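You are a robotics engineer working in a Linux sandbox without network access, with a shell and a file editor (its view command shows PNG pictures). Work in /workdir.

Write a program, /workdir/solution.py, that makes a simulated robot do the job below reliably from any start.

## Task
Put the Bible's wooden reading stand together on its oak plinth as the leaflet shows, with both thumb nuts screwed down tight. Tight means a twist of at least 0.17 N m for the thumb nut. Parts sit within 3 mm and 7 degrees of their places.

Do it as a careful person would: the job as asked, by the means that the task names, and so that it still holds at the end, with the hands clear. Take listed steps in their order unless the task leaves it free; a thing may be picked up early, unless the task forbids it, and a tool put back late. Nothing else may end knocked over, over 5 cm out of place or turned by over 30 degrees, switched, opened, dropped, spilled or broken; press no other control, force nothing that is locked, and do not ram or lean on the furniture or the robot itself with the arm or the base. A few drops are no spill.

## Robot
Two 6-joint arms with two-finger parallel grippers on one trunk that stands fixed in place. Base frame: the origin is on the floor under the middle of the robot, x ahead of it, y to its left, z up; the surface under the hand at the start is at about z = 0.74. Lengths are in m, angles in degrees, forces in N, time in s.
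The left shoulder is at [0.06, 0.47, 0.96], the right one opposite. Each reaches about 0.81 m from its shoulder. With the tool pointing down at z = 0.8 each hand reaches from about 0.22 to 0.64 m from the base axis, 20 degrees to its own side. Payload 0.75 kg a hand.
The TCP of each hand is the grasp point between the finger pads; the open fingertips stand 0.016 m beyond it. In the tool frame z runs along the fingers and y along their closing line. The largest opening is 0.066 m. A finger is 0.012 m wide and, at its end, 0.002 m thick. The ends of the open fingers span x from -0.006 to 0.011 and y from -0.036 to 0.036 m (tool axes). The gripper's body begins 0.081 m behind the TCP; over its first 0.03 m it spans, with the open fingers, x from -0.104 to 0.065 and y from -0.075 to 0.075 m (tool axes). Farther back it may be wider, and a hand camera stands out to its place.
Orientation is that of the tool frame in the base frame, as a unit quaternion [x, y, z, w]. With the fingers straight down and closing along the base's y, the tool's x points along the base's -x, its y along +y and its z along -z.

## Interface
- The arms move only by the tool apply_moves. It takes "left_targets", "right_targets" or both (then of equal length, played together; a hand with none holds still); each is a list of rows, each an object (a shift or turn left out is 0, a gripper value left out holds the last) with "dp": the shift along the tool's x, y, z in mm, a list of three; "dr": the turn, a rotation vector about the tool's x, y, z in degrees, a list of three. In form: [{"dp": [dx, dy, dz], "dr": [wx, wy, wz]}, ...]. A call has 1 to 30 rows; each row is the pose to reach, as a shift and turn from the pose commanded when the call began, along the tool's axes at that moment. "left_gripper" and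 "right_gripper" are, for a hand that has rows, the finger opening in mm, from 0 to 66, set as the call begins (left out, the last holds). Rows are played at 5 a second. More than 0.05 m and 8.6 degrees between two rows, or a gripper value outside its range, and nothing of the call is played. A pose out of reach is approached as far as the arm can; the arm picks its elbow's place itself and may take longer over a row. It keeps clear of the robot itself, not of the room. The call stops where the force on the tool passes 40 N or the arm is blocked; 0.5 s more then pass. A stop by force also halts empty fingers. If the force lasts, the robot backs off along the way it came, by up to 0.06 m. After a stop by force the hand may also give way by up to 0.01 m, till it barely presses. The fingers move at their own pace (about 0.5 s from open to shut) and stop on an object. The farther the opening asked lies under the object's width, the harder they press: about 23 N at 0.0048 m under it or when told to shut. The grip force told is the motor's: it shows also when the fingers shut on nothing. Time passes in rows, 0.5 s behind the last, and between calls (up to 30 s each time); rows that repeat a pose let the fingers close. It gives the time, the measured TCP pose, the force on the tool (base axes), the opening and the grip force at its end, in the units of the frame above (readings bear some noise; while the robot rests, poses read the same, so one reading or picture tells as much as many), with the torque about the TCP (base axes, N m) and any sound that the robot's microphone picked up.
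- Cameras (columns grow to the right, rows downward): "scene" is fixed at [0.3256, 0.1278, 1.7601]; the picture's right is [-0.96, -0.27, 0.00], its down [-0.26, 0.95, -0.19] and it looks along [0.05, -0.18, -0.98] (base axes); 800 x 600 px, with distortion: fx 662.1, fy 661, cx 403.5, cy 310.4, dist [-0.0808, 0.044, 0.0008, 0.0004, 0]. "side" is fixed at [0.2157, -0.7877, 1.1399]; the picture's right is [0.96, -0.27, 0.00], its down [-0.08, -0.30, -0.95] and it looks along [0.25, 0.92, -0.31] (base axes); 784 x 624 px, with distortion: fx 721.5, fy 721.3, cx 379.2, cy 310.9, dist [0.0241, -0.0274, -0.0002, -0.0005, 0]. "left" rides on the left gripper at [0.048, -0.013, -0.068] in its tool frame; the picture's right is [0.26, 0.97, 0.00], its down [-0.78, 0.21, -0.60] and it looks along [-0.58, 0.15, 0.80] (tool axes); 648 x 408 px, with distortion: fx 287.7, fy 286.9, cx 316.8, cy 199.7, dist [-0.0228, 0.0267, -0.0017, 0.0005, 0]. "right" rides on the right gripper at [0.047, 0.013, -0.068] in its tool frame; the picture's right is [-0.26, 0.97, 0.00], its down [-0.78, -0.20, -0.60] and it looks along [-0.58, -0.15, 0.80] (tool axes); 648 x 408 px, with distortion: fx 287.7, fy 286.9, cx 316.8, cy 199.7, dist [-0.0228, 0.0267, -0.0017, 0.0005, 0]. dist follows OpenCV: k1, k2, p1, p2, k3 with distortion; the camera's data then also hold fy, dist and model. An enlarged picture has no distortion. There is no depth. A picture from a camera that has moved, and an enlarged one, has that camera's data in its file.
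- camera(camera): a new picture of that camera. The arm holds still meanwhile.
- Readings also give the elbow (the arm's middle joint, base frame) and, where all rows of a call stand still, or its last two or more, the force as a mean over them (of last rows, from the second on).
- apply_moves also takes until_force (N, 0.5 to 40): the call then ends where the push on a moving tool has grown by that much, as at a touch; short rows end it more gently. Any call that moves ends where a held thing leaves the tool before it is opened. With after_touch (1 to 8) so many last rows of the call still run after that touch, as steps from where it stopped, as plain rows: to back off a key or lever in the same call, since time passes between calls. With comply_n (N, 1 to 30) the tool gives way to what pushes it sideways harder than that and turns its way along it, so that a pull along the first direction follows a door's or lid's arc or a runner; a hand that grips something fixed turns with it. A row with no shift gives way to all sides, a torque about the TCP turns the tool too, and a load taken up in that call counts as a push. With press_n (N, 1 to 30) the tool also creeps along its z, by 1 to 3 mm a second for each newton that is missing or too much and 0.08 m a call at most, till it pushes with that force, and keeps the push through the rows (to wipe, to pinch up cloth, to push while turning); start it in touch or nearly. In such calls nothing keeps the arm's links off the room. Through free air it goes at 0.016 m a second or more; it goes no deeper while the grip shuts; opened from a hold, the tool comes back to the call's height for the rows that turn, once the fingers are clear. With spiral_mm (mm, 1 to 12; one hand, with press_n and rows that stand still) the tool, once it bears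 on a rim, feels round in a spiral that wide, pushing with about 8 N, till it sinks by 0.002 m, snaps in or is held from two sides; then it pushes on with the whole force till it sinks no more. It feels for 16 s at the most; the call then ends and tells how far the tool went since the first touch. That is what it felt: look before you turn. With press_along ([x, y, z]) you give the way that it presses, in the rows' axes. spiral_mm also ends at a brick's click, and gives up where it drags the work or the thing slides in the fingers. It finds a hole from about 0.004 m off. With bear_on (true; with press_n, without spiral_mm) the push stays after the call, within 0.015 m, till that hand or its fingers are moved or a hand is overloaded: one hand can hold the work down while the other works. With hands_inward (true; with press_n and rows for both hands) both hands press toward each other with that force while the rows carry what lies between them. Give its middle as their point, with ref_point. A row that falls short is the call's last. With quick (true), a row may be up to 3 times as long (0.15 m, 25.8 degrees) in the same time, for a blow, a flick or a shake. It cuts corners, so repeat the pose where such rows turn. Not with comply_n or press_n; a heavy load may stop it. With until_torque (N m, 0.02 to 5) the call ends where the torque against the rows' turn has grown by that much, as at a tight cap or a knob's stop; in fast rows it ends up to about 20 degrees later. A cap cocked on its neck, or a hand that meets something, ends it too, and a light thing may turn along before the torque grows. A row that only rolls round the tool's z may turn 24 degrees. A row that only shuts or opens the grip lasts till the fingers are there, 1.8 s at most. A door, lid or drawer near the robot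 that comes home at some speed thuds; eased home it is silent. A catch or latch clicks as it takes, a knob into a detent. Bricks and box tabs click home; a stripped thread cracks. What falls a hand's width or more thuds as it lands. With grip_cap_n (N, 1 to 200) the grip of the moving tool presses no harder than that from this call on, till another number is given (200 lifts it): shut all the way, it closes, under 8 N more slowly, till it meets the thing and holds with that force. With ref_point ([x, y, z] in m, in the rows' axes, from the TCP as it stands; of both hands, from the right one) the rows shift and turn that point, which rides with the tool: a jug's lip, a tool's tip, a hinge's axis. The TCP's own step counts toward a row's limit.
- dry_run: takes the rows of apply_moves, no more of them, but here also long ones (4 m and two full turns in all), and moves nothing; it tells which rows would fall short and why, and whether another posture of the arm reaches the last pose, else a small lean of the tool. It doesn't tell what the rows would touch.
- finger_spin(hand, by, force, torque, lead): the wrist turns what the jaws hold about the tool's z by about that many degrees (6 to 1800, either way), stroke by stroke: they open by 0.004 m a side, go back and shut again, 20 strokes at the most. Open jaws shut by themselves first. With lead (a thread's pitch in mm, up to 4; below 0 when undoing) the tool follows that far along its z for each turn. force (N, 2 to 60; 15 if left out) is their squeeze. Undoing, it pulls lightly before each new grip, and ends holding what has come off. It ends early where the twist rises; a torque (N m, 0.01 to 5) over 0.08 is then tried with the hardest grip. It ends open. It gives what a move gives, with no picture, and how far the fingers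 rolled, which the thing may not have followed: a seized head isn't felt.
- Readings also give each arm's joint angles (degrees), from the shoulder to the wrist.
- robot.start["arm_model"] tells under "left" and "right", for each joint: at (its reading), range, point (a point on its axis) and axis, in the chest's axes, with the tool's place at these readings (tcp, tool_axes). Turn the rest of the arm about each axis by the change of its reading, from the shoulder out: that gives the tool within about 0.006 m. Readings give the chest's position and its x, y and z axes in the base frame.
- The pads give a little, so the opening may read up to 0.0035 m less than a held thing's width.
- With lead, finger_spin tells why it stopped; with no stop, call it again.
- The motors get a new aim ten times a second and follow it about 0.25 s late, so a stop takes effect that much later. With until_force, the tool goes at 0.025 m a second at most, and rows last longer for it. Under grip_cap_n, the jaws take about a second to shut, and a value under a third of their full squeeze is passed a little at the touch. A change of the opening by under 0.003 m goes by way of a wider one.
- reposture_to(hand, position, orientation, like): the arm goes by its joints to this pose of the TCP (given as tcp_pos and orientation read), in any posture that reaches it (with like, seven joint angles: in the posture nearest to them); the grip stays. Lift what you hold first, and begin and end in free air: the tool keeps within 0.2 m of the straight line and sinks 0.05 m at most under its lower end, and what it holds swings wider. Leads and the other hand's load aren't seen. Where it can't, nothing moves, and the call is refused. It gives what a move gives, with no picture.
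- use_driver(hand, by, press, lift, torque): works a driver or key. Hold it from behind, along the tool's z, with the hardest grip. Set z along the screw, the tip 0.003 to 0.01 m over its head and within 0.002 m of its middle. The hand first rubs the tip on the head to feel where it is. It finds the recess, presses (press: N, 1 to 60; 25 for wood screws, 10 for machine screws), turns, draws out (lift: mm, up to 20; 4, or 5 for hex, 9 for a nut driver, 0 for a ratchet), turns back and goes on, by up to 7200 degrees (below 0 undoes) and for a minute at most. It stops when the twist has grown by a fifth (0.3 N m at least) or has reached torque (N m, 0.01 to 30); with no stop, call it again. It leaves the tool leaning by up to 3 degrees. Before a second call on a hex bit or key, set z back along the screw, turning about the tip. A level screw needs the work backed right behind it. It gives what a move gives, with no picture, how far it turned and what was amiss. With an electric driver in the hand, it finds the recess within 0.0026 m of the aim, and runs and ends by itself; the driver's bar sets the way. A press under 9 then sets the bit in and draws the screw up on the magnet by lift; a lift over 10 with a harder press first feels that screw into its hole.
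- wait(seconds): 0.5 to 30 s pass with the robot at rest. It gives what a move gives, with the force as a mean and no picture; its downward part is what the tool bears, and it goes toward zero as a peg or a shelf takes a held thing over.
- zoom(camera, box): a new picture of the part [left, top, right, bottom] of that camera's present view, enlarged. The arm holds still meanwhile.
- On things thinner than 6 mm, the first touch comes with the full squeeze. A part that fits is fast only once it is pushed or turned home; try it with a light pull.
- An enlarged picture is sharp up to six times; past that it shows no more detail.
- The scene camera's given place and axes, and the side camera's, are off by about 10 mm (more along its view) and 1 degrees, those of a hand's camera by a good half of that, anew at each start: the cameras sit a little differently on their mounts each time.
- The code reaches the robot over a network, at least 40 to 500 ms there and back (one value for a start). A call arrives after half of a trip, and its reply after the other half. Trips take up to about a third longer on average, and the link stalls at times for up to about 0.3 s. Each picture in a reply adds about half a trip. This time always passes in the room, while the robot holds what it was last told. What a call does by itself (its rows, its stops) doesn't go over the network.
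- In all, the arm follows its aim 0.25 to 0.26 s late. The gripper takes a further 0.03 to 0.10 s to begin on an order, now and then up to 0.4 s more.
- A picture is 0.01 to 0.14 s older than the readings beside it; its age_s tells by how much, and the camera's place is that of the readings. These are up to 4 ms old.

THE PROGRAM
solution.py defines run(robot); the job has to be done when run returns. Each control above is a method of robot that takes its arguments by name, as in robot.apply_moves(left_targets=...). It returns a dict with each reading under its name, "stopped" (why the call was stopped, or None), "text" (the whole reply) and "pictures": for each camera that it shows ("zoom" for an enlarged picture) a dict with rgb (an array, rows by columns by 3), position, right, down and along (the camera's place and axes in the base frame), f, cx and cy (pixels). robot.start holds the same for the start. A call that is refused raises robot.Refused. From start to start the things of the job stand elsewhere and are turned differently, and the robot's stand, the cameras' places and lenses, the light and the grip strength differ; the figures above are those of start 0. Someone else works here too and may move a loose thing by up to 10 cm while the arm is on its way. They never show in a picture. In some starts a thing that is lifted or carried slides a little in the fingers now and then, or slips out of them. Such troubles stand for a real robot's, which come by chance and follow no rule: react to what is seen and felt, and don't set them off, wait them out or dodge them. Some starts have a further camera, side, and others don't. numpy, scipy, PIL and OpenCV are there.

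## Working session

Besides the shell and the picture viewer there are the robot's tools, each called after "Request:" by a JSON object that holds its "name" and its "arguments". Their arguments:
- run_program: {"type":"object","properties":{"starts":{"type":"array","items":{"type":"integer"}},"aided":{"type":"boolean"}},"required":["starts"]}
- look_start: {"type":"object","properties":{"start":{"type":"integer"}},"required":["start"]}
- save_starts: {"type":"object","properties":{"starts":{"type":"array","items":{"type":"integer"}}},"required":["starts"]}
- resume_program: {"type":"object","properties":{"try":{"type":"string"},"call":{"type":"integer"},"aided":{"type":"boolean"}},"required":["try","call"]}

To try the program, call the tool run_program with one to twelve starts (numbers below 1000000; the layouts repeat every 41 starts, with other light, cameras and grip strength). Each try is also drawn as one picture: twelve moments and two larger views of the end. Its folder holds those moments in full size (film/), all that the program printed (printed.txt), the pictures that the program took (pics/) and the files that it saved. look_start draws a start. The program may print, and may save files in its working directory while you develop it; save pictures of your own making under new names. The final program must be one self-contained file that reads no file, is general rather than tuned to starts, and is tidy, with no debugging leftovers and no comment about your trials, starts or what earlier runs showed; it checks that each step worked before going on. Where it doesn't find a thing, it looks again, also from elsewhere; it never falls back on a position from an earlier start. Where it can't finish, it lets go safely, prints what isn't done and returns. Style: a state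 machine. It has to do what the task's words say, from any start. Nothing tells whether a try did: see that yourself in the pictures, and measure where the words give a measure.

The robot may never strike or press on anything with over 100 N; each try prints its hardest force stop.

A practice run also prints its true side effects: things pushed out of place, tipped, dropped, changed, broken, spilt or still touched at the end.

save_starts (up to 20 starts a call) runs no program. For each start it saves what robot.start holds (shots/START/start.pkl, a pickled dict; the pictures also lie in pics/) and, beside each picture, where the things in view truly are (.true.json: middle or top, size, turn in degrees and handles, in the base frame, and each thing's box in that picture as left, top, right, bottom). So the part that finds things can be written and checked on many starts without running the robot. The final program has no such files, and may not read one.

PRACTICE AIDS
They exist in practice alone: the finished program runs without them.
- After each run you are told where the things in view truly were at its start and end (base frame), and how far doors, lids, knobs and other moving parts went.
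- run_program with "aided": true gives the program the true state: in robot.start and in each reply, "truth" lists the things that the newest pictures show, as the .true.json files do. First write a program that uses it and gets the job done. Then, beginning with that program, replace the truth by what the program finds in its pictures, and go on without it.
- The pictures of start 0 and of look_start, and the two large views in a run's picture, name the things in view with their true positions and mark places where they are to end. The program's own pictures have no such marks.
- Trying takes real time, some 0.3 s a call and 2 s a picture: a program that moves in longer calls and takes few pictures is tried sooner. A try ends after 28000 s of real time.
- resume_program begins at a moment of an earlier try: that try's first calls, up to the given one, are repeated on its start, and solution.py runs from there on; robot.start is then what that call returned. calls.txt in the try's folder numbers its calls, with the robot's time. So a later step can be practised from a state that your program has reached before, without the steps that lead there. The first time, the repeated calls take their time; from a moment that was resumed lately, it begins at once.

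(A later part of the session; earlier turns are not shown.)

```bash
cd /workdir; cat > dump.py <<'E'
import json,glob,pickle,sys
for s in range(41):
    try: st=pickle.load(open(f'shots/{s}/start.pkl','rb'))
    except: continue
    seen={}
    for f in glob.glob(f'shots/{s}/pics/*.true.json'):
        for t in json.load(open(f))['things']:
            seen[(t['name'],tuple(t['centre']))]=t
    p=st['pictures']
    print('==',s,list(p), 'scene',p['scene']['position'].round(2),p['scene']['along'].round(2),p['scene']['rgb'].shape,round(p['scene']['f']), 'L',st['left_tcp_pos'],'R',st['right_tcp_pos'],st['chest position'])
    for k in sorted(seen):
        t=seen[k]
        if t['name'] in('oak plinth','ledge bar','thumb nut','rail cradle','parts block'):
            print('    ',t['name'],t['centre'],t['yaw'],t['size'], end=';')
    print()
E
python3 dump.py
```

```text
== 0 ['scene', 'right', 'left', 'side'] scene [0.33 0.13 1.76] [ 0.05 -0.18 -0.98] (600, 800, 3) 662 L [0.3746, 0.1833, 0.9871] R [0.3206, -0.1478, 1.0644] [0.0001, -0.0, 0.9598]
     ledge bar [0.362, -0.109, 0.747] -92.0 [0.24, 0.038, 0.014];     oak plinth [0.511, -0.111, 0.762] -85.0 [0.24, 0.16, 0.044];     parts block [0.529, 0.185, 0.749] -82.0 [0.19, 0.11, 0.018];     rail cradle [0.341, 0.152, 0.75] -101.0 [0.12, 0.144, 0.021];     thumb nut [0.276, -0.184, 0.747] 6.0 [0.025, 0.025, 0.015];     thumb nut [0.283, -0.003, 0.747] 46.0 [0.025, 0.025, 0.015];
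== 1 ['scene', 'right', 'left', 'side'] scene [0.18 0.51 1.85] [ 0.23 -0.48 -0.85] (600, 800, 3) 758 L [0.3344, 0.7083, 1.0639] R [0.364, -0.2046, 1.02] [0.0, 0.0001, 0.96]
     ledge bar [0.408, -0.178, 0.747] -86.0 [0.24, 0.038, 0.014];     oak plinth [0.576, -0.176, 0.762] -97.0 [0.24, 0.16, 0.044];     rail cradle [0.411, 0.118, 0.75] -84.0 [0.12, 0.144, 0.021];     thumb nut [0.301, 0.089, 0.747] -1.0 [0.025, 0.025, 0.015];     thumb nut [0.324, -0.094, 0.747] 148.0 [0.025, 0.025, 0.015];
== 2 ['scene', 'right', 'left', 'side'] scene [0.23 0.19 1.87] [ 0.2  -0.15 -0.97] (600, 800, 3) 630 L [0.3015, 0.741, 1.0477] R [0.2733, -0.0915, 1.0569] [-0.0001, -0.0, 0.96]
     ledge bar [0.415, -0.122, 0.747] -92.0 [0.24, 0.038, 0.014];     oak plinth [0.556, -0.054, 0.762] -95.0 [0.24, 0.16, 0.044];     rail cradle [0.436, 0.177, 0.75] -98.0 [0.12, 0.144, 0.021];     thumb nut [0.329, -0.07, 0.747] -114.0 [0.025, 0.025, 0.015];     thumb nut [0.357, -0.189, 0.747] 66.0 [0.025, 0.025, 0.015];
== 3 ['scene', 'right', 'left', 'side'] scene [0.13 0.27 1.85] [ 0.35 -0.05 -0.93] (600, 800, 3) 555 L [0.3489, 0.688, 1.0182] R [0.3568, -0.2168, 1.0496] [0.0001, -0.0, 0.96]
     ledge bar [0.424, -0.21, 0.747] -81.0 [0.24, 0.038, 0.014];     oak plinth [0.602, -0.185, 0.762] -86.0 [0.24, 0.16, 0.044];     rail cradle [0.405, 0.072, 0.75] -82.0 [0.12, 0.144, 0.021];     thumb nut [0.313, -0.094, 0.747] -108.0 [0.025, 0.025, 0.015];     thumb nut [0.327, -0.176, 0.747] 117.0 [0.025, 0.025, 0.015];
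== 4 ['scene', 'right', 'left', 'side'] scene [0.35 0.15 1.7 ] [ 0.15 -0.26 -0.96] (600, 800, 3) 615 L [0.2743, 0.09, 1.0714] R [0.3808, -0.2995, 0.993] [0.0001, 0.0, 0.96]
     ledge bar [0.423, -0.215, 0.747] -89.0 [0.24, 0.038, 0.014];     oak plinth [0.563, -0.25, 0.762] 92.0 [0.24, 0.16, 0.044];     rail cradle [0.413, 0.106, 0.75] -93.0 [0.12, 0.144, 0.021];     thumb nut [0.363, -0.196, 0.747] 3.0 [0.025, 0.025, 0.015];     thumb nut [0.368, -0.072, 0.747] 28.0 [0.025, 0.025, 0.015];
== 5 ['scene', 'right', 'left', 'side'] scene [0.23 0.08 1.76] [ 0.23 -0.09 -0.97] (600, 800, 3) 528 L [0.3825, 0.2314, 0.9958] R [0.3261, -0.134, 0.9861] [0.0, 0.0002, 0.96]
     ledge bar [0.375, -0.11, 0.747] -88.0 [0.24, 0.038, 0.014];     oak plinth [0.494, -0.103, 0.762] 90.0 [0.24, 0.16, 0.044];     rail cradle [0.354, 0.184, 0.75] -87.0 [0.12, 0.144, 0.021];     thumb nut [0.274, -0.247, 0.747] 41.0 [0.025, 0.025, 0.015];     thumb nut [0.281, -0.167, 0.747] -130.0 [0.025, 0.025, 0.015];
== 6 ['scene', 'right', 'left', 'side'] scene [0.1  0.18 2.03] [ 0.28 -0.09 -0.96] (600, 800, 3) 758 L [0.4051, 0.2134, 0.976] R [0.3417, -0.0837, 1.0119] [-0.0, -0.0001, 0.96]
     ledge bar [0.411, -0.039, 0.747] -86.0 [0.24, 0.038, 0.014];     oak plinth [0.558, -0.108, 0.762] -88.0 [0.24, 0.16, 0.044];     parts block [0.596, 0.196, 0.749] -102.0 [0.19, 0.11, 0.018];     rail cradle [0.404, 0.224, 0.75] -86.0 [0.12, 0.144, 0.021];     thumb nut [0.331, -0.012, 0.747] 115.0 [0.025, 0.025, 0.015];     thumb nut [0.341, -0.165, 0.747] -80.0 [0.025, 0.025, 0.015];
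== 7 ['scene', 'right', 'left', 'side'] scene [0.26 0.21 1.88] [ 0.19 -0.25 -0.95] (600, 800, 3) 756 L [0.3434, 0.6957, 1.0287] R [0.4272, -0.2746, 0.9889] [0.0, -0.0, 0.9598]
     ledge bar [0.438, -0.21, 0.747] -88.0 [0.24, 0.038, 0.014];     oak plinth [0.582, -0.135, 0.762] -103.0 [0.24, 0.16, 0.044];     thumb nut [0.34, -0.221, 0.747] 157.0 [0.025, 0.025, 0.015];     thumb nut [0.359, -0.146, 0.747] -155.0 [0.025, 0.025, 0.015];
== 8 ['scene', 'right', 'left', 'side'] scene [0.33 0.26 1.68] [ 0.16 -0.29 -0.94] (600, 800, 3) 630 L [0.3229, 0.1417, 1.0018] R [0.3665, -0.1991, 1.0401] [-0.0001, 0.0, 0.96]
     ledge bar [0.414, -0.114, 0.747] -90.0 [0.24, 0.038, 0.014];     oak plinth [0.561, -0.141, 0.762] -82.0 [0.24, 0.16, 0.044];     rail cradle [0.412, 0.153, 0.75] -104.0 [0.12, 0.144, 0.021];     thumb nut [0.33, -0.128, 0.747] -118.0 [0.025, 0.025, 0.015];     thumb nut [0.335, -0.236, 0.747] 145.0 [0.025, 0.025, 0.015];
== 9 ['scene', 'right', 'left', 'side'] scene [0.18 0.1  1.85] [ 0.26 -0.02 -0.97] (600, 800, 3) 622 L [0.3158, 0.7249, 0.9754] R [0.3157, -0.1557, 1.0633] [0.0002, -0.0, 0.96]
     ledge bar [0.423, -0.073, 0.747] -91.0 [0.24, 0.038, 0.014];     oak plinth [0.552, -0.084, 0.762] -86.0 [0.24, 0.16, 0.044];     thumb nut [0.322, -0.03, 0.747] 123.0 [0.025, 0.025, 0.015];     thumb nut [0.324, -0.191, 0.747] 147.0 [0.025, 0.025, 0.015];
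== 10 ['scene', 'right', 'left', 'side'] scene [ 0.36 -0.12  1.69] [ 0.1   0.23 -0.97] (600, 800, 3) 652 L [0.3127, 0.1656, 1.0543] R [0.3257, -0.1343, 0.992] [-0.0001, -0.0, 0.9599]
     ledge bar [0.425, -0.06, 0.747] -88.0 [0.24, 0.038, 0.014];     oak plinth [0.56, -0.077, 0.762] -83.0 [0.24, 0.16, 0.044];     parts block [0.586, 0.17, 0.749] -87.0 [0.19, 0.11, 0.018];     rail cradle [0.397, 0.19, 0.75] -93.0 [0.12, 0.144, 0.021];     thumb nut [0.336, 0.001, 0.747] -79.0 [0.025, 0.025, 0.015];     thumb nut [0.35, -0.184, 0.747] -180.0 [0.025, 0.025, 0.015];
== 11 ['scene', 'right', 'left', 'side'] scene [0.41 0.11 1.71] [ 0.08 -0.08 -0.99] (600, 800, 3) 531 L [0.3549, 0.2209, 1.0509] R [0.3252, -0.1369, 0.9977] [0.0003, 0.0002, 0.9601]
     ledge bar [0.45, -0.108, 0.747] -82.0 [0.24, 0.038, 0.014];     oak plinth [0.63, -0.077, 0.762] -81.0 [0.24, 0.16, 0.044];     rail cradle [0.469, 0.197, 0.75] -87.0 [0.12, 0.144, 0.021];     thumb nut [0.352, 0.176, 0.747] -53.0 [0.025, 0.025, 0.015];     thumb nut [0.374, -0.193, 0.747] -92.0 [0.025, 0.025, 0.015];
== 12 ['scene', 'right', 'left', 'side'] scene [ 0.29 -0.19  1.72] [ 0.2   0.21 -0.96] (600, 800, 3) 578 L [0.3279, 0.1308, 1.0546] R [0.2723, -0.0961, 1.0755] [-0.0002, 0.0, 0.9599]
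     ledge bar [0.384, -0.106, 0.747] -89.0 [0.24, 0.038, 0.014];     oak plinth [0.519, -0.122, 0.762] -82.0 [0.24, 0.16, 0.044];     rail cradle [0.356, 0.138, 0.75] -85.0 [0.12, 0.144, 0.021];     thumb nut [0.246, -0.239, 0.747] 36.0 [0.025, 0.025, 0.015];     thumb nut [0.308, -0.221, 0.747] -122.0 [0.025, 0.025, 0.015];
== 13 ['scene', 'right', 'left', 'side'] scene [ 0.27 -0.06  1.74] [ 0.15  0.14 -0.98] (600, 800, 3) 566 L [0.2981, 0.1903, 1.0847] R [0.3339, -0.1102, 0.9835] [0.0001, -0.0, 0.96]
     ledge bar [0.392, -0.126, 0.747] -83.0 [0.24, 0.038, 0.014];     oak plinth [0.54, -0.101, 0.762] -96.0 [0.24, 0.16, 0.044];     rail cradle [0.403, 0.173, 0.75] -112.0 [0.12, 0.144, 0.021];     thumb nut [0.307, -0.123, 0.747] -32.0 [0.025, 0.025, 0.015];     thumb nut [0.316, -0.036, 0.747] 58.0 [0.025, 0.025, 0.015];
== 14 ['scene', 'right', 'left', 'side'] scene [0.02 0.36 2.19] [ 0.26 -0.33 -0.91] (600, 800, 3) 758 L [0.3844, 0.6266, 0.944] R [0.3816, -0.2885, 1.0273] [-0.0002, -0.0001, 0.96]
     ledge bar [0.383, -0.295, 0.747] -100.0 [0.24, 0.038, 0.014];     oak plinth [0.535, -0.274, 0.762] 90.0 [0.24, 0.16, 0.044];     thumb nut [0.252, 0.0, 0.747] 143.0 [0.025, 0.025, 0.015];     thumb nut [0.364, -0.119, 0.747] -10.0 [0.025, 0.025, 0.015];
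== 15 ['scene', 'right', 'left', 'side'] scene [0.21 0.07 1.74] [ 0.23 -0.01 -0.97] (600, 800, 3) 586 L [0.3564, 0.2179, 1.0217] R [0.3332, -0.1146, 0.9771] [-0.0, -0.0001, 0.96]
     ledge bar [0.384, -0.084, 0.747] -94.0 [0.24, 0.038, 0.014];     oak plinth [0.536, -0.087, 0.762] -98.0 [0.24, 0.16, 0.044];     rail cradle [0.364, 0.247, 0.75] -61.0 [0.12, 0.144, 0.021];     thumb nut [0.32, -0.138, 0.747] -142.0 [0.025, 0.025, 0.015];     thumb nut [0.321, -0.088, 0.747] 154.0 [0.025, 0.025, 0.015];
== 16 ['scene', 'right', 'left', 'side'] scene [0.37 0.24 1.92] [ 0.03 -0.28 -0.96] (600, 800, 3) 758 L [0.3725, 0.654, 1.0292] R [0.3847, -0.3061, 1.0034] [0.0001, 0.0001, 0.96]
     ledge bar [0.361, -0.27, 0.747] -68.0 [0.24, 0.038, 0.014];     oak plinth [0.548, -0.241, 0.762] -85.0 [0.24, 0.16, 0.044];     thumb nut [0.267, -0.343, 0.747] 164.0 [0.025, 0.025, 0.015];     thumb nut [0.277, -0.095, 0.747] 130.0 [0.025, 0.025, 0.015];
== 17 ['scene', 'right', 'left', 'side'] scene [0.27 0.24 1.68] [ 0.22 -0.28 -0.93] (600, 800, 3) 702 L [0.2608, 0.126, 1.0776] R [0.3782, -0.1753, 0.9971] [0.0, 0.0002, 0.9599]
     ledge bar [0.424, -0.118, 0.747] -94.0 [0.24, 0.038, 0.014];     oak plinth [0.582, -0.107, 0.762] -87.0 [0.24, 0.16, 0.044];     rail cradle [0.412, 0.169, 0.75] -93.0 [0.12, 0.144, 0.021];     thumb nut [0.316, -0.212, 0.747] 137.0 [0.025, 0.025, 0.015];     thumb nut [0.318, -0.164, 0.747] 87.0 [0.025, 0.025, 0.015];
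== 18 ['scene', 'right', 'left', 'side'] scene [ 0.23 -0.04  1.78] [ 0.22  0.02 -0.97] (600, 800, 3) 533 L [0.2616, 0.1231, 1.0694] R [0.3753, -0.1817, 0.9982] [0.0, -0.0001, 0.96]
     ledge bar [0.412, -0.098, 0.747] -97.0 [0.24, 0.038, 0.014];     oak plinth [0.552, -0.153, 0.762] -88.0 [0.24, 0.16, 0.044];     rail cradle [0.432, 0.13, 0.75] -95.0 [0.12, 0.144, 0.021];     thumb nut [0.316, 0.006, 0.747] -80.0 [0.025, 0.025, 0.015];     thumb nut [0.327, -0.148, 0.747] 93.0 [0.025, 0.025, 0.015];
== 19 ['scene', 'right', 'left', 'side'] scene [0.24 0.22 1.91] [ 0.13 -0.21 -0.97] (600, 800, 3) 636 L [0.3194, 0.7216, 0.9986] R [0.3185, -0.152, 1.0527] [-0.0001, 0.0001, 0.96]
     ledge bar [0.387, -0.202, 0.747] -86.0 [0.24, 0.038, 0.014];     oak plinth [0.546, -0.107, 0.762] -96.0 [0.24, 0.16, 0.044];     thumb nut [0.281, -0.075, 0.747] 79.0 [0.025, 0.025, 0.015];     thumb nut [0.316, -0.179, 0.747] -162.0 [0.025, 0.025, 0.015];
== 20 ['scene', 'right', 'left', 'side'] scene [0.3  0.14 1.73] [ 0.12 -0.11 -0.99] (600, 800, 3) 573 L [0.3127, 0.1651, 1.0668] R [0.3209, -0.1478, 1.0549] [0.0001, 0.0, 0.9598]
     ledge bar [0.356, -0.067, 0.747] -84.0 [0.24, 0.038, 0.014];     oak plinth [0.526, -0.134, 0.762] -105.0 [0.24, 0.16, 0.044];     rail cradle [0.399, 0.188, 0.75] -105.0 [0.12, 0.144, 0.021];     thumb nut [0.273, -0.141, 0.747] 106.0 [0.025, 0.025, 0.015];     thumb nut [0.276, -0.077, 0.747] 106.0 [0.025, 0.025, 0.015];
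== 21 ['scene', 'right', 'left', 'side'] scene [ 0.19 -0.18  1.71] [ 0.3   0.08 -0.95] (600, 800, 3) 654 L [0.3442, 0.0762, 1.0307] R [0.392, -0.2906, 1.0461] [-0.0001, -0.0, 0.9601]
     ledge bar [0.437, -0.237, 0.747] -89.0 [0.24, 0.038, 0.014];     oak plinth [0.562, -0.265, 0.762] 94.0 [0.24, 0.16, 0.044];     rail cradle [0.42, 0.045, 0.75] -90.0 [0.12, 0.144, 0.021];     thumb nut [0.312, -0.337, 0.747] -151.0 [0.025, 0.025, 0.015];     thumb nut [0.374, -0.246, 0.747] -87.0 [0.025, 0.025, 0.015];
== 22 ['scene', 'right', 'left', 'side'] scene [ 0.38 -0.04  1.74] [ 0.02  0.1  -0.99] (600, 800, 3) 758 L [0.404, 0.208, 0.9973] R [0.3357, -0.1064, 1.0118] [-0.0001, -0.0, 0.96]
     ledge bar [0.36, -0.064, 0.747] -77.0 [0.24, 0.038, 0.014];     oak plinth [0.521, -0.132, 0.762] -100.0 [0.24, 0.16, 0.044];     rail cradle [0.38, 0.184, 0.75] -95.0 [0.12, 0.144, 0.021];     thumb nut [0.282, -0.007, 0.747] -26.0 [0.025, 0.025, 0.015];     thumb nut [0.457, 0.037, 0.747] -77.0 [0.025, 0.025, 0.015];
== 23 ['scene', 'right', 'left', 'side'] scene [ 0.26 -0.22  1.7 ] [ 0.16  0.29 -0.95] (600, 800, 3) 660 L [0.3906, 0.1437, 0.9767] R [0.3197, -0.1493, 1.0422] [0.0001, -0.0, 0.9599]
     ledge bar [0.386, -0.181, 0.747] -87.0 [0.24, 0.038, 0.014];     oak plinth [0.544, -0.109, 0.762] 82.0 [0.24, 0.16, 0.044];     parts block [0.517, 0.155, 0.749] -93.0 [0.19, 0.11, 0.018];     rail cradle [0.337, 0.149, 0.75] -80.0 [0.12, 0.144, 0.021];     thumb nut [0.29, -0.055, 0.747] 38.0 [0.025, 0.025, 0.015];     thumb nut [0.326, -0.232, 0.747] 139.0 [0.025, 0.025, 0.015];
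== 24 ['scene', 'right', 'left', 'side'] scene [ 0.57 -0.    2.08] [-0.09  0.02 -1.  ] (600, 800, 3) 758 L [0.3198, 0.1507, 1.0216] R [0.3262, -0.1345, 1.0062] [0.0001, 0.0001, 0.9599]
     ledge bar [0.439, -0.147, 0.747] -93.0 [0.24, 0.038, 0.014];     oak plinth [0.598, -0.106, 0.762] -88.0 [0.24, 0.16, 0.044];     rail cradle [0.433, 0.157, 0.75] -98.0 [0.12, 0.144, 0.021];     thumb nut [0.378, -0.228, 0.747] -150.0 [0.025, 0.025, 0.015];     thumb nut [0.422, 0.014, 0.747] 97.0 [0.025, 0.025, 0.015];
== 25 ['scene', 'right', 'left', 'side'] scene [0.38 0.04 1.74] [ 0.07 -0.11 -0.99] (600, 800, 3) 586 L [0.3889, 0.1504, 0.9535] R [0.3575, -0.2154, 1.041] [-0.0, 0.0001, 0.96]
     ledge bar [0.399, -0.224, 0.747] -97.0 [0.24, 0.038, 0.014];     oak plinth [0.576, -0.179, 0.762] -80.0 [0.24, 0.16, 0.044];     rail cradle [0.406, 0.088, 0.75] -83.0 [0.12, 0.144, 0.021];     thumb nut [0.301, -0.122, 0.747] -98.0 [0.025, 0.025, 0.015];     thumb nut [0.331, -0.23, 0.747] 63.0 [0.025, 0.025, 0.015];
== 26 ['scene', 'right', 'left', 'side'] scene [0.17 0.41 1.88] [ 0.17 -0.37 -0.91] (600, 800, 3) 758 L [0.3353, 0.7043, 0.9881] R [0.3301, -0.1232, 1.0085] [0.0002, -0.0, 0.9599]
     ledge bar [0.387, -0.095, 0.747] 85.0 [0.24, 0.038, 0.014];     oak plinth [0.515, -0.11, 0.762] -90.0 [0.24, 0.16, 0.044];     rail cradle [0.37, 0.145, 0.75] -90.0 [0.12, 0.144, 0.021];     thumb nut [0.264, -0.222, 0.747] 153.0 [0.025, 0.025, 0.015];     thumb nut [0.303, -0.065, 0.747] 90.0 [0.025, 0.025, 0.015];
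== 27 ['scene', 'right', 'left', 'side'] scene [ 0.14 -0.25  2.04] [ 0.25  0.18 -0.95] (600, 800, 3) 758 L [0.3271, 0.131, 0.9975] R [0.3817, -0.1679, 0.987] [0.0001, 0.0001, 0.9601]
     ledge bar [0.445, -0.229, 0.747] -94.0 [0.24, 0.038, 0.014];     oak plinth [0.608, -0.165, 0.762] -89.0 [0.24, 0.16, 0.044];     rail cradle [0.386, 0.124, 0.75] -84.0 [0.12, 0.144, 0.021];     thumb nut [0.358, -0.229, 0.747] -125.0 [0.025, 0.025, 0.015];     thumb nut [0.4, -0.074, 0.747] 162.0 [0.025, 0.025, 0.015];
== 28 ['scene', 'right', 'left', 'side'] scene [ 0.28 -0.07  1.75] [ 0.14  0.11 -0.98] (600, 800, 3) 610 L [0.4403, 0.2702, 0.9855] R [0.3409, -0.0889, 1.0285] [-0.0002, -0.0001, 0.9601]
     ledge bar [0.368, -0.011, 0.747] -83.0 [0.24, 0.038, 0.014];     oak plinth [0.514, -0.024, 0.762] -90.0 [0.24, 0.16, 0.044];     parts block [0.55, 0.231, 0.749] -70.0 [0.19, 0.11, 0.018];     rail cradle [0.354, 0.272, 0.75] -88.0 [0.12, 0.144, 0.021];     thumb nut [0.261, 0.018, 0.747] 142.0 [0.025, 0.025, 0.015];     thumb nut [0.296, -0.098, 0.747] -9.0 [0.025, 0.025, 0.015];
== 29 ['scene', 'right', 'left', 'side'] scene [0.1  0.34 1.83] [ 0.35 -0.14 -0.93] (600, 800, 3) 543 L [0.3307, 0.7113, 1.0272] R [0.3189, -0.1511, 1.0139] [-0.0, -0.0, 0.96]
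     ledge bar [0.429, -0.204, 0.747] -89.0 [0.24, 0.038, 0.014];     oak plinth [0.562, -0.114, 0.762] -85.0 [0.24, 0.16, 0.044];     rail cradle [0.434, 0.137, 0.75] -89.0 [0.12, 0.144, 0.021];     thumb nut [0.344, -0.148, 0.747] 101.0 [0.025, 0.025, 0.015];     thumb nut [0.36, -0.201, 0.747] -162.0 [0.025, 0.025, 0.015];
== 30 ['scene', 'right', 'left', 'side'] scene [-0.02  0.35  2.19] [ 0.32 -0.28 -0.9 ] (600, 800, 3) 758 L [0.3392, 0.7005, 1.0228] R [0.3019, -0.1839, 1.0753] [-0.0001, -0.0, 0.9601]
     ledge bar [0.45, -0.222, 0.747] -89.0 [0.24, 0.038, 0.014];     oak plinth [0.591, -0.19, 0.762] -84.0 [0.24, 0.16, 0.044];     thumb nut [0.326, -0.293, 0.747] -150.0 [0.025, 0.025, 0.015];     thumb nut [0.338, -0.121, 0.747] -24.0 [0.025, 0.025, 0.015];
== 31 ['scene', 'right', 'left', 'side'] scene [0.37 0.15 1.7 ] [ 0.1  -0.18 -0.98] (600, 800, 3) 616 L [0.3138, 0.1623, 1.0719] R [0.3407, -0.089, 0.9965] [0.0001, -0.0001, 0.96]
     ledge bar [0.44, -0.2, 0.747] 89.0 [0.24, 0.038, 0.014];     oak plinth [0.594, -0.089, 0.762] -92.0 [0.24, 0.16, 0.044];     parts block [0.581, 0.17, 0.749] -93.0 [0.19, 0.11, 0.018];     rail cradle [0.424, 0.201, 0.75] -90.0 [0.12, 0.144, 0.021];     thumb nut [0.381, -0.059, 0.747] -176.0 [0.025, 0.025, 0.015];     thumb nut [0.395, 0.055, 0.747] 8.0 [0.025, 0.025, 0.015];
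== 32 ['scene', 'right', 'left', 'side'] scene [-0.01  0.    2.04] [ 0.34  0.1  -0.93] (600, 800, 3) 758 L [0.441, 0.3113, 0.9993] R [0.3471, -0.06, 0.9975] [-0.0002, -0.0, 0.9601]
     ledge bar [0.369, -0.073, 0.747] -85.0 [0.24, 0.038, 0.014];     oak plinth [0.539, -0.015, 0.762] -78.0 [0.24, 0.16, 0.044];     parts block [0.527, 0.244, 0.749] -96.0 [0.19, 0.11, 0.018];     rail cradle [0.356, 0.266, 0.75] -78.0 [0.12, 0.144, 0.021];     thumb nut [0.302, -0.089, 0.747] 25.0 [0.025, 0.025, 0.015];     thumb nut [0.304, 0.001, 0.747] -34.0 [0.025, 0.025, 0.015];
== 33 ['scene', 'right', 'left', 'side'] scene [0.22 0.15 1.74] [ 0.14 -0.13 -0.98] (600, 800, 3) 494 L [0.422, 0.3108, 1.0215] R [0.3919, -0.1404, 0.9769] [-0.0, -0.0001, 0.96]
     ledge bar [0.369, -0.195, 0.747] -84.0 [0.24, 0.038, 0.014];     oak plinth [0.525, -0.071, 0.762] -90.0 [0.24, 0.16, 0.044];     thumb nut [0.301, -0.057, 0.747] -41.0 [0.025, 0.025, 0.015];     thumb nut [0.319, 0.028, 0.747] -73.0 [0.025, 0.025, 0.015];
== 34 ['scene', 'right', 'left', 'side'] scene [0.3  0.04 1.71] [ 0.11  0.07 -0.99] (600, 800, 3) 530 L [0.3505, 0.2277, 1.0083] R [0.3426, -0.082, 0.9768] [-0.0001, -0.0001, 0.9599]
     ledge bar [0.384, -0.073, 0.747] -83.0 [0.24, 0.038, 0.014];     oak plinth [0.552, -0.026, 0.762] -86.0 [0.24, 0.16, 0.044];     parts block [0.576, 0.266, 0.749] -95.0 [0.19, 0.11, 0.018];     rail cradle [0.378, 0.26, 0.75] -89.0 [0.12, 0.144, 0.021];     thumb nut [0.289, -0.005, 0.747] 87.0 [0.025, 0.025, 0.015];     thumb nut [0.306, -0.112, 0.747] -38.0 [0.025, 0.025, 0.015];
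== 35 ['scene', 'right', 'left', 'side'] scene [ 0.13 -0.    2.03] [ 0.27  0.04 -0.96] (600, 800, 3) 758 L [0.3034, 0.1811, 1.0727] R [0.3278, -0.1289, 0.9936] [0.0001, 0.0, 0.9598]
     ledge bar [0.425, -0.06, 0.747] -88.0 [0.24, 0.038, 0.014];     oak plinth [0.565, -0.06, 0.762] -90.0 [0.24, 0.16, 0.044];     rail cradle [0.42, 0.195, 0.75] -90.0 [0.12, 0.144, 0.021];     thumb nut [0.301, 0.12, 0.747] 172.0 [0.025, 0.025, 0.015];     thumb nut [0.367, 0.095, 0.747] 98.0 [0.025, 0.025, 0.015];
== 36 ['scene', 'right', 'left', 'side'] scene [0.28 0.06 1.71] [ 0.12  0.08 -0.99] (600, 800, 3) 524 L [0.4051, 0.2722, 1.0382] R [0.2784, -0.074, 1.0565] [0.0, 0.0001, 0.9601]
     ledge bar [0.359, -0.09, 0.747] -105.0 [0.24, 0.038, 0.014];     oak plinth [0.534, -0.027, 0.762] -85.0 [0.24, 0.16, 0.044];     parts block [0.563, 0.254, 0.749] -83.0 [0.19, 0.11, 0.018];     rail cradle [0.394, 0.261, 0.75] -91.0 [0.12, 0.144, 0.021];     thumb nut [0.246, 0.01, 0.747] 168.0 [0.025, 0.025, 0.015];     thumb nut [0.315, 0.082, 0.747] 168.0 [0.025, 0.025, 0.015];
== 37 ['scene', 'right', 'left', 'side'] scene [ 0.25 -0.24  1.7 ] [ 0.14  0.27 -0.95] (600, 800, 3) 678 L [0.3061, 0.1772, 1.0751] R [0.3388, -0.096, 0.9764] [-0.0, -0.0001, 0.9599]
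     ledge bar [0.355, -0.163, 0.747] -103.0 [0.24, 0.038, 0.014];     oak plinth [0.504, -0.172, 0.762] -92.0 [0.24, 0.16, 0.044];     rail cradle [0.381, 0.176, 0.75] -108.0 [0.12, 0.144, 0.021];     thumb nut [0.242, 0.143, 0.747] 105.0 [0.025, 0.025, 0.015];     thumb nut [0.272, -0.116, 0.747] -44.0 [0.025, 0.025, 0.015];
== 38 ['scene', 'right', 'left', 'side'] scene [0.15 0.36 2.02] [ 0.28 -0.23 -0.93] (600, 800, 3) 758 L [0.3278, 0.1298, 0.9881] R [0.3383, -0.0961, 0.9769] [0.0002, 0.0001, 0.96]
     ledge bar [0.437, -0.126, 0.747] -89.0 [0.24, 0.038, 0.014];     oak plinth [0.568, -0.131, 0.762] 87.0 [0.24, 0.16, 0.044];     parts block [0.61, 0.131, 0.749] -84.0 [0.19, 0.11, 0.018];     rail cradle [0.41, 0.202, 0.75] -79.0 [0.12, 0.144, 0.021];     thumb nut [0.326, -0.11, 0.747] 54.0 [0.025, 0.025, 0.015];     thumb nut [0.367, -0.026, 0.747] -80.0 [0.025, 0.025, 0.015];
== 39 ['scene', 'right', 'left', 'side'] scene [0.26 0.23 1.71] [ 0.2  -0.17 -0.97] (600, 800, 3) 594 L [0.4345, 0.3516, 0.992] R [0.2829, -0.0517, 1.042] [-0.0001, 0.0002, 0.9599]
     ledge bar [0.417, -0.044, 0.747] -66.0 [0.24, 0.038, 0.014];     oak plinth [0.6, -0.027, 0.762] -95.0 [0.24, 0.16, 0.044];     rail cradle [0.434, 0.269, 0.75] -103.0 [0.12, 0.144, 0.021];     thumb nut [0.317, 0.015, 0.747] -173.0 [0.025, 0.025, 0.015];     thumb nut [0.406, 0.125, 0.747] -159.0 [0.025, 0.025, 0.015];
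```

```bash
cd /workdir; python3 -c "
import cv2,numpy as np,pickle
ims=[]
for s in range(12):
    st=pickle.load(open(f'shots/{s}/start.pkl','rb'))
    im=st['pictures']['scene']['rgb'][:,:,::-1]
    ims.append(cv2.resize(im,(533,400),interpolation=cv2.INTER_AREA))
cv2.imwrite('/tmp/m.png',np.vstack([np.hstack(ims[i*3:i*3+3]) for i in range(4)]))
"
```

```text
(no output)
```

View /tmp/m.png

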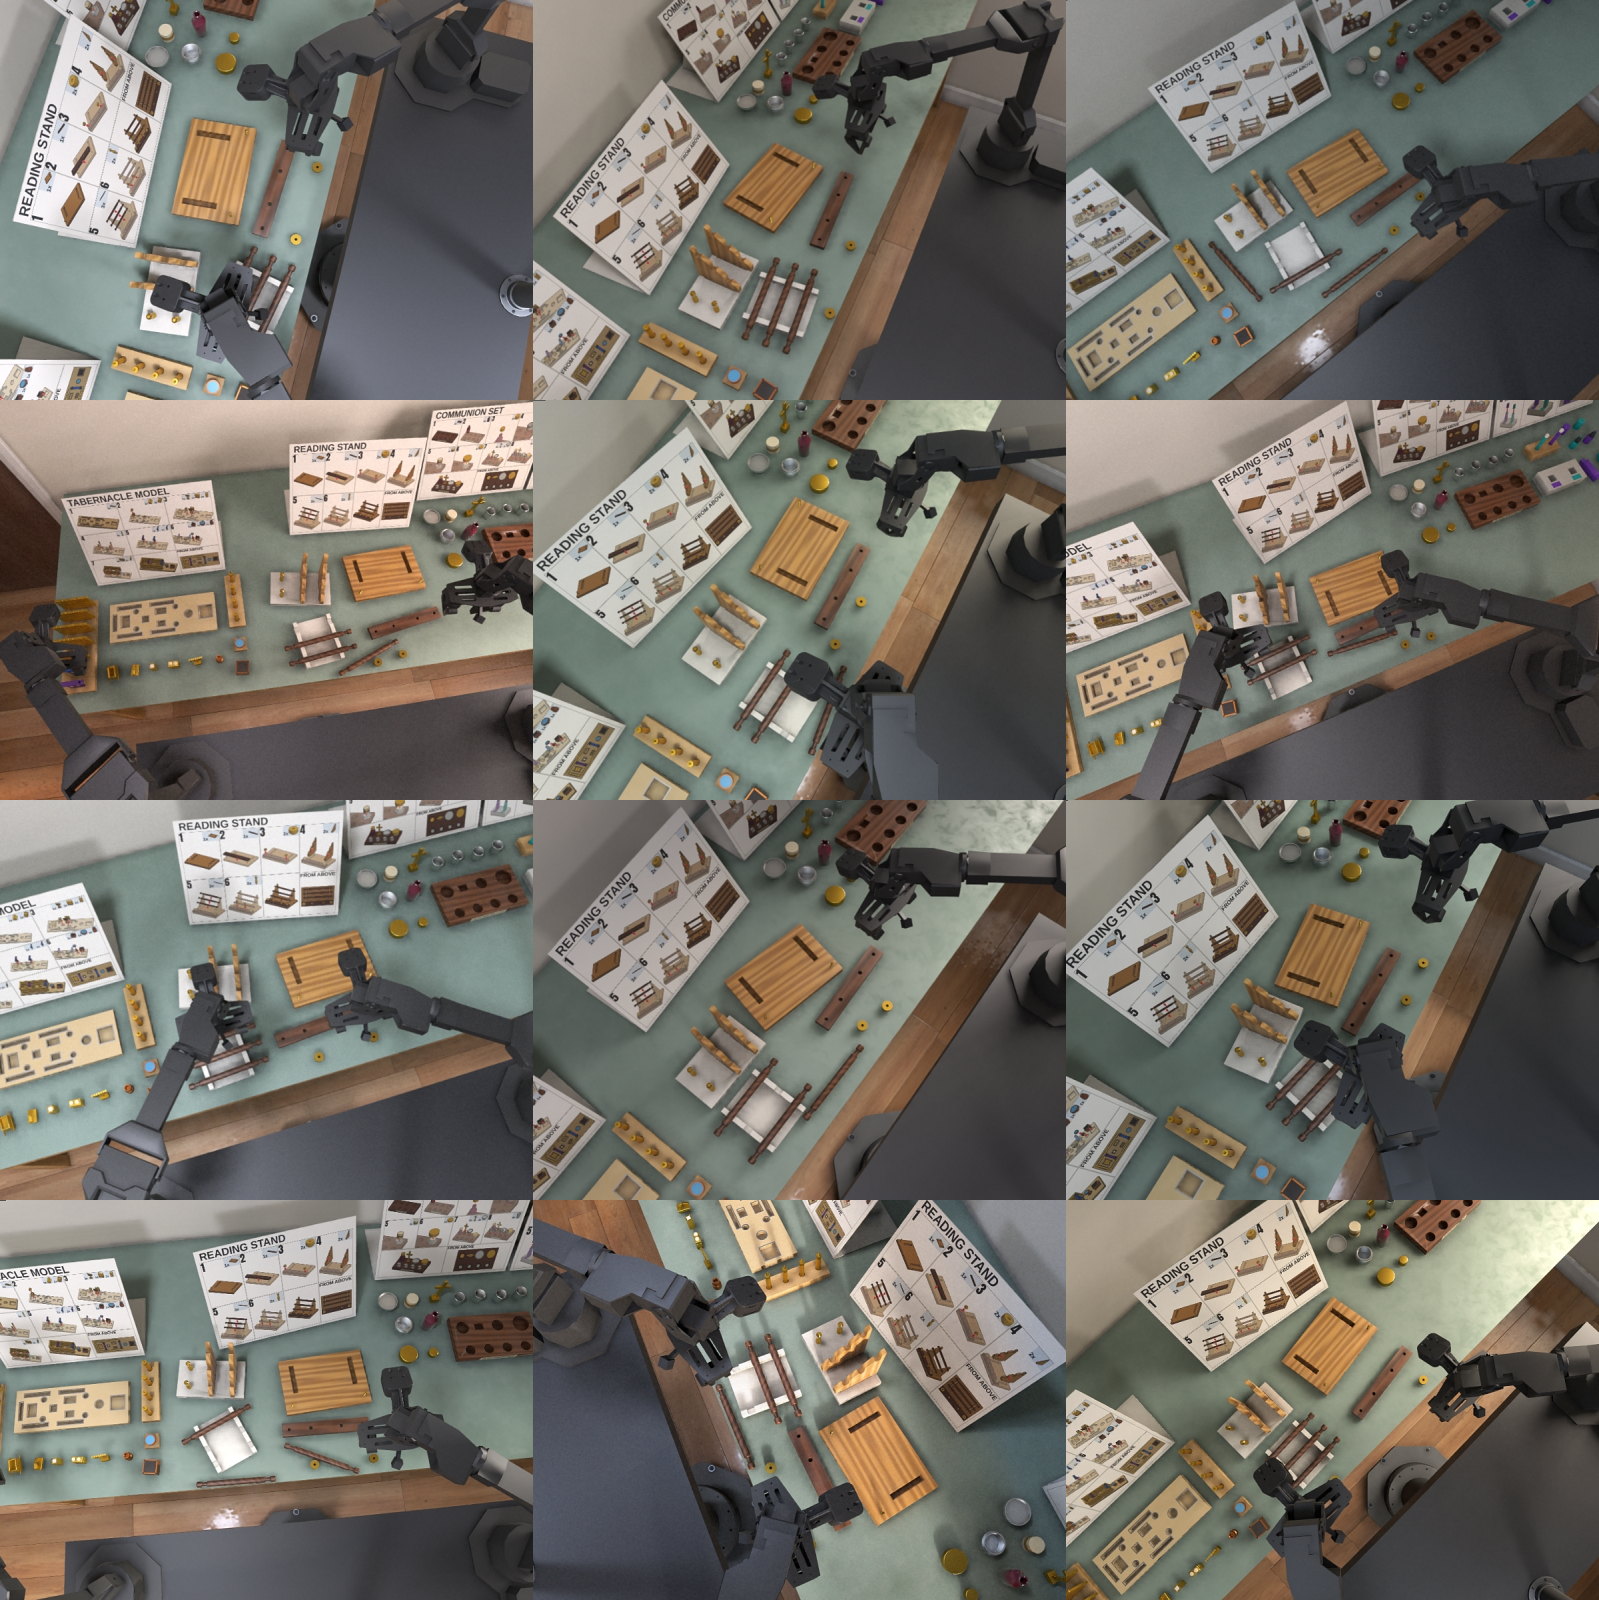

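```bash
cd /workdir; cat > solution.py <<'E'
import numpy as np, cv2
def run(robot):
    def z(cam, box, name):
        r = robot.zoom(camera=cam, box=box)
        p = r['pictures']['zoom']
        print(name, {k:(v if k!='rgb' else v.shape) for k,v in p.items()})
        cv2.imwrite(name+'.png', p['rgb'][:,:,::-1])
    z('scene',[10,230,210,380],'a1')
    z('scene',[50,130,250,280],'a2')
    z('scene',[80,40,280,190],'a3')
    z('side',[490,160,784,400],'s1')
    z('side',[490,280,784,520],'s2')
    z('side',[350,240,490,380],'s3')
    z('side',[220,300,350,430],'s4')
    z('side',[300,360,610,540],'s5')
    z('scene',[240,170,500,370],'a4')
    z('left',[190,120,390,310],'l1')
    print(robot.start['truth'])
E
```

```text
(no output)
```

Request:
{"name": "run_program", "arguments": {"starts": [0], "aided": true}}

```text
start 0: the program ran to its end; ended at 3 s after 10 calls; force stops 0; side effects: none; picture: runs/003_start0/film.png
truly, at the start (base frame, m): oak plinth middle [0.511, -0.111, 0.762], turned -85.0 degrees; notched side middle [0.531, 0.181, 0.816], turned -82.0 degrees; page peg middle [0.493, 0.241, 0.775], turned -82.0 degrees; notched side middle [0.539, 0.121, 0.816], turned -82.0 degrees; page peg middle [0.549, 0.249, 0.775], turned -82.0 degrees; round rail middle [0.294, 0.161, 0.76], turned -101.0 degrees; round rail middle [0.341, 0.152, 0.76], turned -101.0 degrees; round rail middle [0.388, 0.143, 0.76], turned -101.0 degrees; ledge bar middle [0.362, -0.109, 0.747], turned -92.0 degrees; thumb nut middle [0.283, -0.003, 0.747], turned 46.0 degrees; thumb nut middle [0.276, -0.184, 0.747], turned 6.0 degrees; rail cradle middle [0.341, 0.152, 0.75], turned -101.0 degrees; parts block middle [0.529, 0.185, 0.749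], turned -82.0 degrees; pillar middle [0.454, 0.359, 0.786], turned -90.0 degrees; wash basin middle [0.377, 0.359, 0.757], turned -90.0 degrees; pillar middle [0.498, 0.359, 0.786], turned -90.0 degrees
truly, at the end (base frame, m): oak plinth middle [0.511, -0.111, 0.762], turned -85.0 degrees; notched side middle [0.531, 0.181, 0.816], turned -82.0 degrees; page peg middle [0.493, 0.241, 0.775], turned -82.0 degrees; notched side middle [0.539, 0.121, 0.816], turned -82.0 degrees; page peg middle [0.549, 0.249, 0.775], turned -82.0 degrees; round rail middle [0.294, 0.161, 0.76], turned -101.0 degrees; round rail middle [0.341, 0.152, 0.76], turned -101.0 degrees; round rail middle [0.388, 0.143, 0.76], turned -101.0 degrees; ledge bar middle [0.362, -0.109, 0.747], turned -92.0 degrees; thumb nut middle [0.283, -0.003, 0.747], turned 46.0 degrees; thumb nut middle [0.276, -0.184, 0.747], turned 6.0 degrees; rail cradle middle [0.341, 0.152, 0.75], turned -101.0 degrees; parts block middle [0.529, 0.185, 0.749], turned -82.0 degrees; pillar middle [0.454, 0.359, 0.786], turned -90.0 degrees; wash basin middle [0.377, 0.359, 0.757], turned -90.0 degrees; pillar middle [0.498, 0.359, 0.786], turned -90.0 degrees
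rray([0.3286, 0.1697, 1.0548]), 'right': array([-0.2532,  0.9673,  0.0139]), 'down': array([0.7825, 0.1964, 0.5908]), 'along': array([ 0.5688,  0.1605, -0.8067]), 'f': 616.5, 'cx': 382.0, 'cy': 171.6, 'age_s': 0.033, 'rgb': (411, 648, 3)}
[{'name': 'oak plinth', 'centre': [0.511, -0.111, 0.762], 'size': [0.24, 0.16, 0.044], 'yaw': -85.0, 'tilt': 0, 'foot_top_z': [0.74, 0.784]}, {'name': 'notched side', 'centre': [0.531, 0.181, 0.816], 'size': [0.012, 0.11, 0.14], 'yaw': -82.0, 'tilt': 0, 'foot_top_z': [0.746, 0.886]}, {'name': 'page peg', 'centre': [0.493, 0.241, 0.775], 'size': [0.013, 0.013, 0.058], 'yaw': -82.0, 'tilt': 0, 'foot_top_z': [0.746, 0.804]}, {'name': 'notched side', 'centre': [0.539, 0.121, 0.816], 'size': [0.012, 0.11, 0.14], 'yaw': -82.0, 'tilt': 0, 'foot_top_z': [0.746, 0.886]}, {'name': 'page peg', 'centre': [0.549, 0.249, 0.775], 'size': [0.013, 0.013, 0.058], 'yaw': -82.0, 'tilt': 0, 'foot_top_z': [0.746, 0.804]}, {'name': 'round rail', 'centre': [0.294, 0.161, 0.76], 'size': [0.212, 0.016, 0.016], 'yaw': -101.0, 'tilt': 0, 'foot_top_z': [0.752, 0.768]}, {'name': 'round rail', 'centre': [0.341, 0.152, 0.76], 'size': [0.212, 0.016, 0.016], 'yaw': -101.0, 'tilt': 0, 'foot_top_z': [0.752, 0.768]}, {'name': 'round rail', 'centre': [0.388, 0.143, 0.76], 'size': [0.212, 0.016, 0.016], 'yaw': -101.0, 'tilt': 0, 'foot_top_z': [0.752, 0.768]}, {'name': 'ledge bar', 'centre': [0.362, -0.109, 0.747], 'size': [0.24, 0.038, 0.014], 'yaw': -92.0, 'tilt': 0, 'foot_top_z': [0.74, 0.754]}, {'name': 'thumb nut', 'centre': [0.283, -0.003, 0.747], 'size': [0.025, 0.025, 0.015], 'yaw': 46.0, 'tilt': 0, 'foot_top_z': [0.74, 0.755]}, {'name': 'thumb nut', 'centre': [0.276, -0.184, 0.747], 'size': [0.025, 0.025, 0.015], 'yaw': 6.0, 'tilt': 0, 'foot_top_z': [0.74, 0.755]}, {'name':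 'rail cradle', 'centre': [0.341, 0.152, 0.75], 'size': [0.12, 0.144, 0.021], 'yaw': -101.0, 'tilt': 0, 'foot_top_z': [0.74, 0.761]}, {'name': 'parts block', 'centre': [0.529, 0.185, 0.749], 'size': [0.19, 0.11, 0.018], 'yaw': -82.0, 'tilt': 0, 'foot_top_z': [0.74, 0.758]}, {'name': 'pillar', 'centre': [0.454, 0.359, 0.786], 'size': [0.012, 0.012, 0.08], 'yaw': -90.0, 'tilt': 0, 'foot_top_z': [0.746, 0.826]}, {'name': 'wash basin', 'centre': [0.377, 0.359, 0.757], 'size': [0.03, 0.03, 0.022], 'yaw': -90.0, 'tilt': 0, 'foot_top_z': [0.746, 0.768]}, {'name': 'pillar', 'centre': [0.498, 0.359, 0.786], 'size': [0.012, 0.012, 0.08], 'yaw': -90.0, 'tilt': 0, 'foot_top_z': [0.746, 0.826]}]
```

```bash
cd /workdir; ls runs/003_start0 runs/003_start0/*/; cat runs/003_start0/calls.txt; head -c 1500 runs/003_start0/printed.txt; cd runs/003_start0; python3 -c "
import cv2,numpy as np
a=[cv2.imread(n+'.png') for n in ['a1','a2','a3']]
a=[cv2.rotate(x,cv2.ROTATE_90_CLOCKWISE) for x in a]
cv2.imwrite('/tmp/m.png',np.hstack(a))
a=[cv2.imread(n+'.png') for n in ['s1','s2']]
cv2.imwrite('/tmp/m2.png',np.hstack(a))
"
```

```text
runs/003_start0:
a1.png
a2.png
a3.png
a4.png
calls.txt
film
film.png
l1.png
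pics
printed.txt
s1.png
s2.png
s3.png
s4.png
s5.png
solution.py

runs/003_start0/film/:
00_0s.png
01_0s.png
02_0s.png
03_0s.png
04_0s.png
05_0s.png
06_3s.png
07_3s.png
08_3s.png
09_3s.png
10_3s.png
11_3s.png

runs/003_start0/pics/:
000_left.json
000_left.png
000_right.json
000_right.png
000_scene.json
000_scene.png
000_side.json
000_side.png
001_zoom.json
001_zoom.png
002_zoom.json
002_zoom.png
003_zoom.json
003_zoom.png
004_zoom.json
004_zoom.png
005_zoom.json
005_zoom.png
006_zoom.json
006_zoom.png
007_zoom.json
007_zoom.png
008_zoom.json
008_zoom.png
009_zoom.json
009_zoom.png
010_zoom.json
010_zoom.png
1 0.2 s zoom
2 0.4 s zoom
3 0.7 s zoom
4 1.0 s zoom
5 1.2 s zoom
6 1.5 s zoom
7 1.8 s zoom
8 2.0 s zoom
9 2.3 s zoom
10 2.5 s zoom
a1 {'position': array([0.3256, 0.1278, 1.7601]), 'right': array([-0.9642, -0.2652,  0.    ]), 'down': array([-0.2605,  0.947 , -0.1879]), 'along': array([ 0.0498, -0.1812, -0.9822]), 'f': 2534.3, 'cx': 1545.7, 'cy': 322.7, 'age_s': 0.038, 'rgb': (602, 800, 3)}
a2 {'position': array([0.3256, 0.1278, 1.7601]), 'right': array([-0.9642, -0.2652,  0.    ]), 'down': array([-0.2605,  0.947 , -0.1879]), 'along': array([ 0.0498, -0.1812, -0.9822]), 'f': 2540.6, 'cx': 1391.6, 'cy': 715.3, 'age_s': 0.031, 'rgb': (602, 800, 3)}
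a3 {'position': array([0.3256, 0.1278, 1.7601]), 'right': array([-0.9642, -0.2652,  0.    ]), 'down': array([-0.2605,  0.947 , -0.1879]), 'along': array([ 0.0498, -0.1812, -0.9822]), 'f': 2529.6, 'cx': 1272.9, 'cy': 1064.9, 'age_s': 0.033, 'rgb': (602, 800, 3)}
s1 {'position': array([ 0.2157, -0.7877,  1.1399]), 'right': array([ 0.9642, -0.2653,  0.    ]), 'down': array([-0.0835, -0.3033, -0.9492]), 'along': array([ 0.2518,  0.9152, -0.3146]), 'f': 1894.8, 'cx': -278.4, 'cy': 395.7, 'age_s': 0.048, 'rgb': (630, 784, 3)}
s2 {'position': array([ 0.2157, -0.7877,  1.1399]), 'right': array([ 0.9642, -0.2653,  0.    ]), 'down': array([-0.0835, -0.3033, -0.9492]), 'along': array([ 0.2518,  0.9152, -0.3146]), 'f': 1896.1, 'cx': -279.2, 'cy': 81.2, 'age_s': 0.03, 'rgb': (630, 784, 3)}
s3 {'position': array([ 0.2157, -0.7877,  1.1399]), 'right': array([ 0.9642, -0.2653,  0.    ]), 'down': array([-0.0835, -0.3033, -0.9492]), 'along': array([ 0.2518,  0.9152, -0.3146]), 'f':
```

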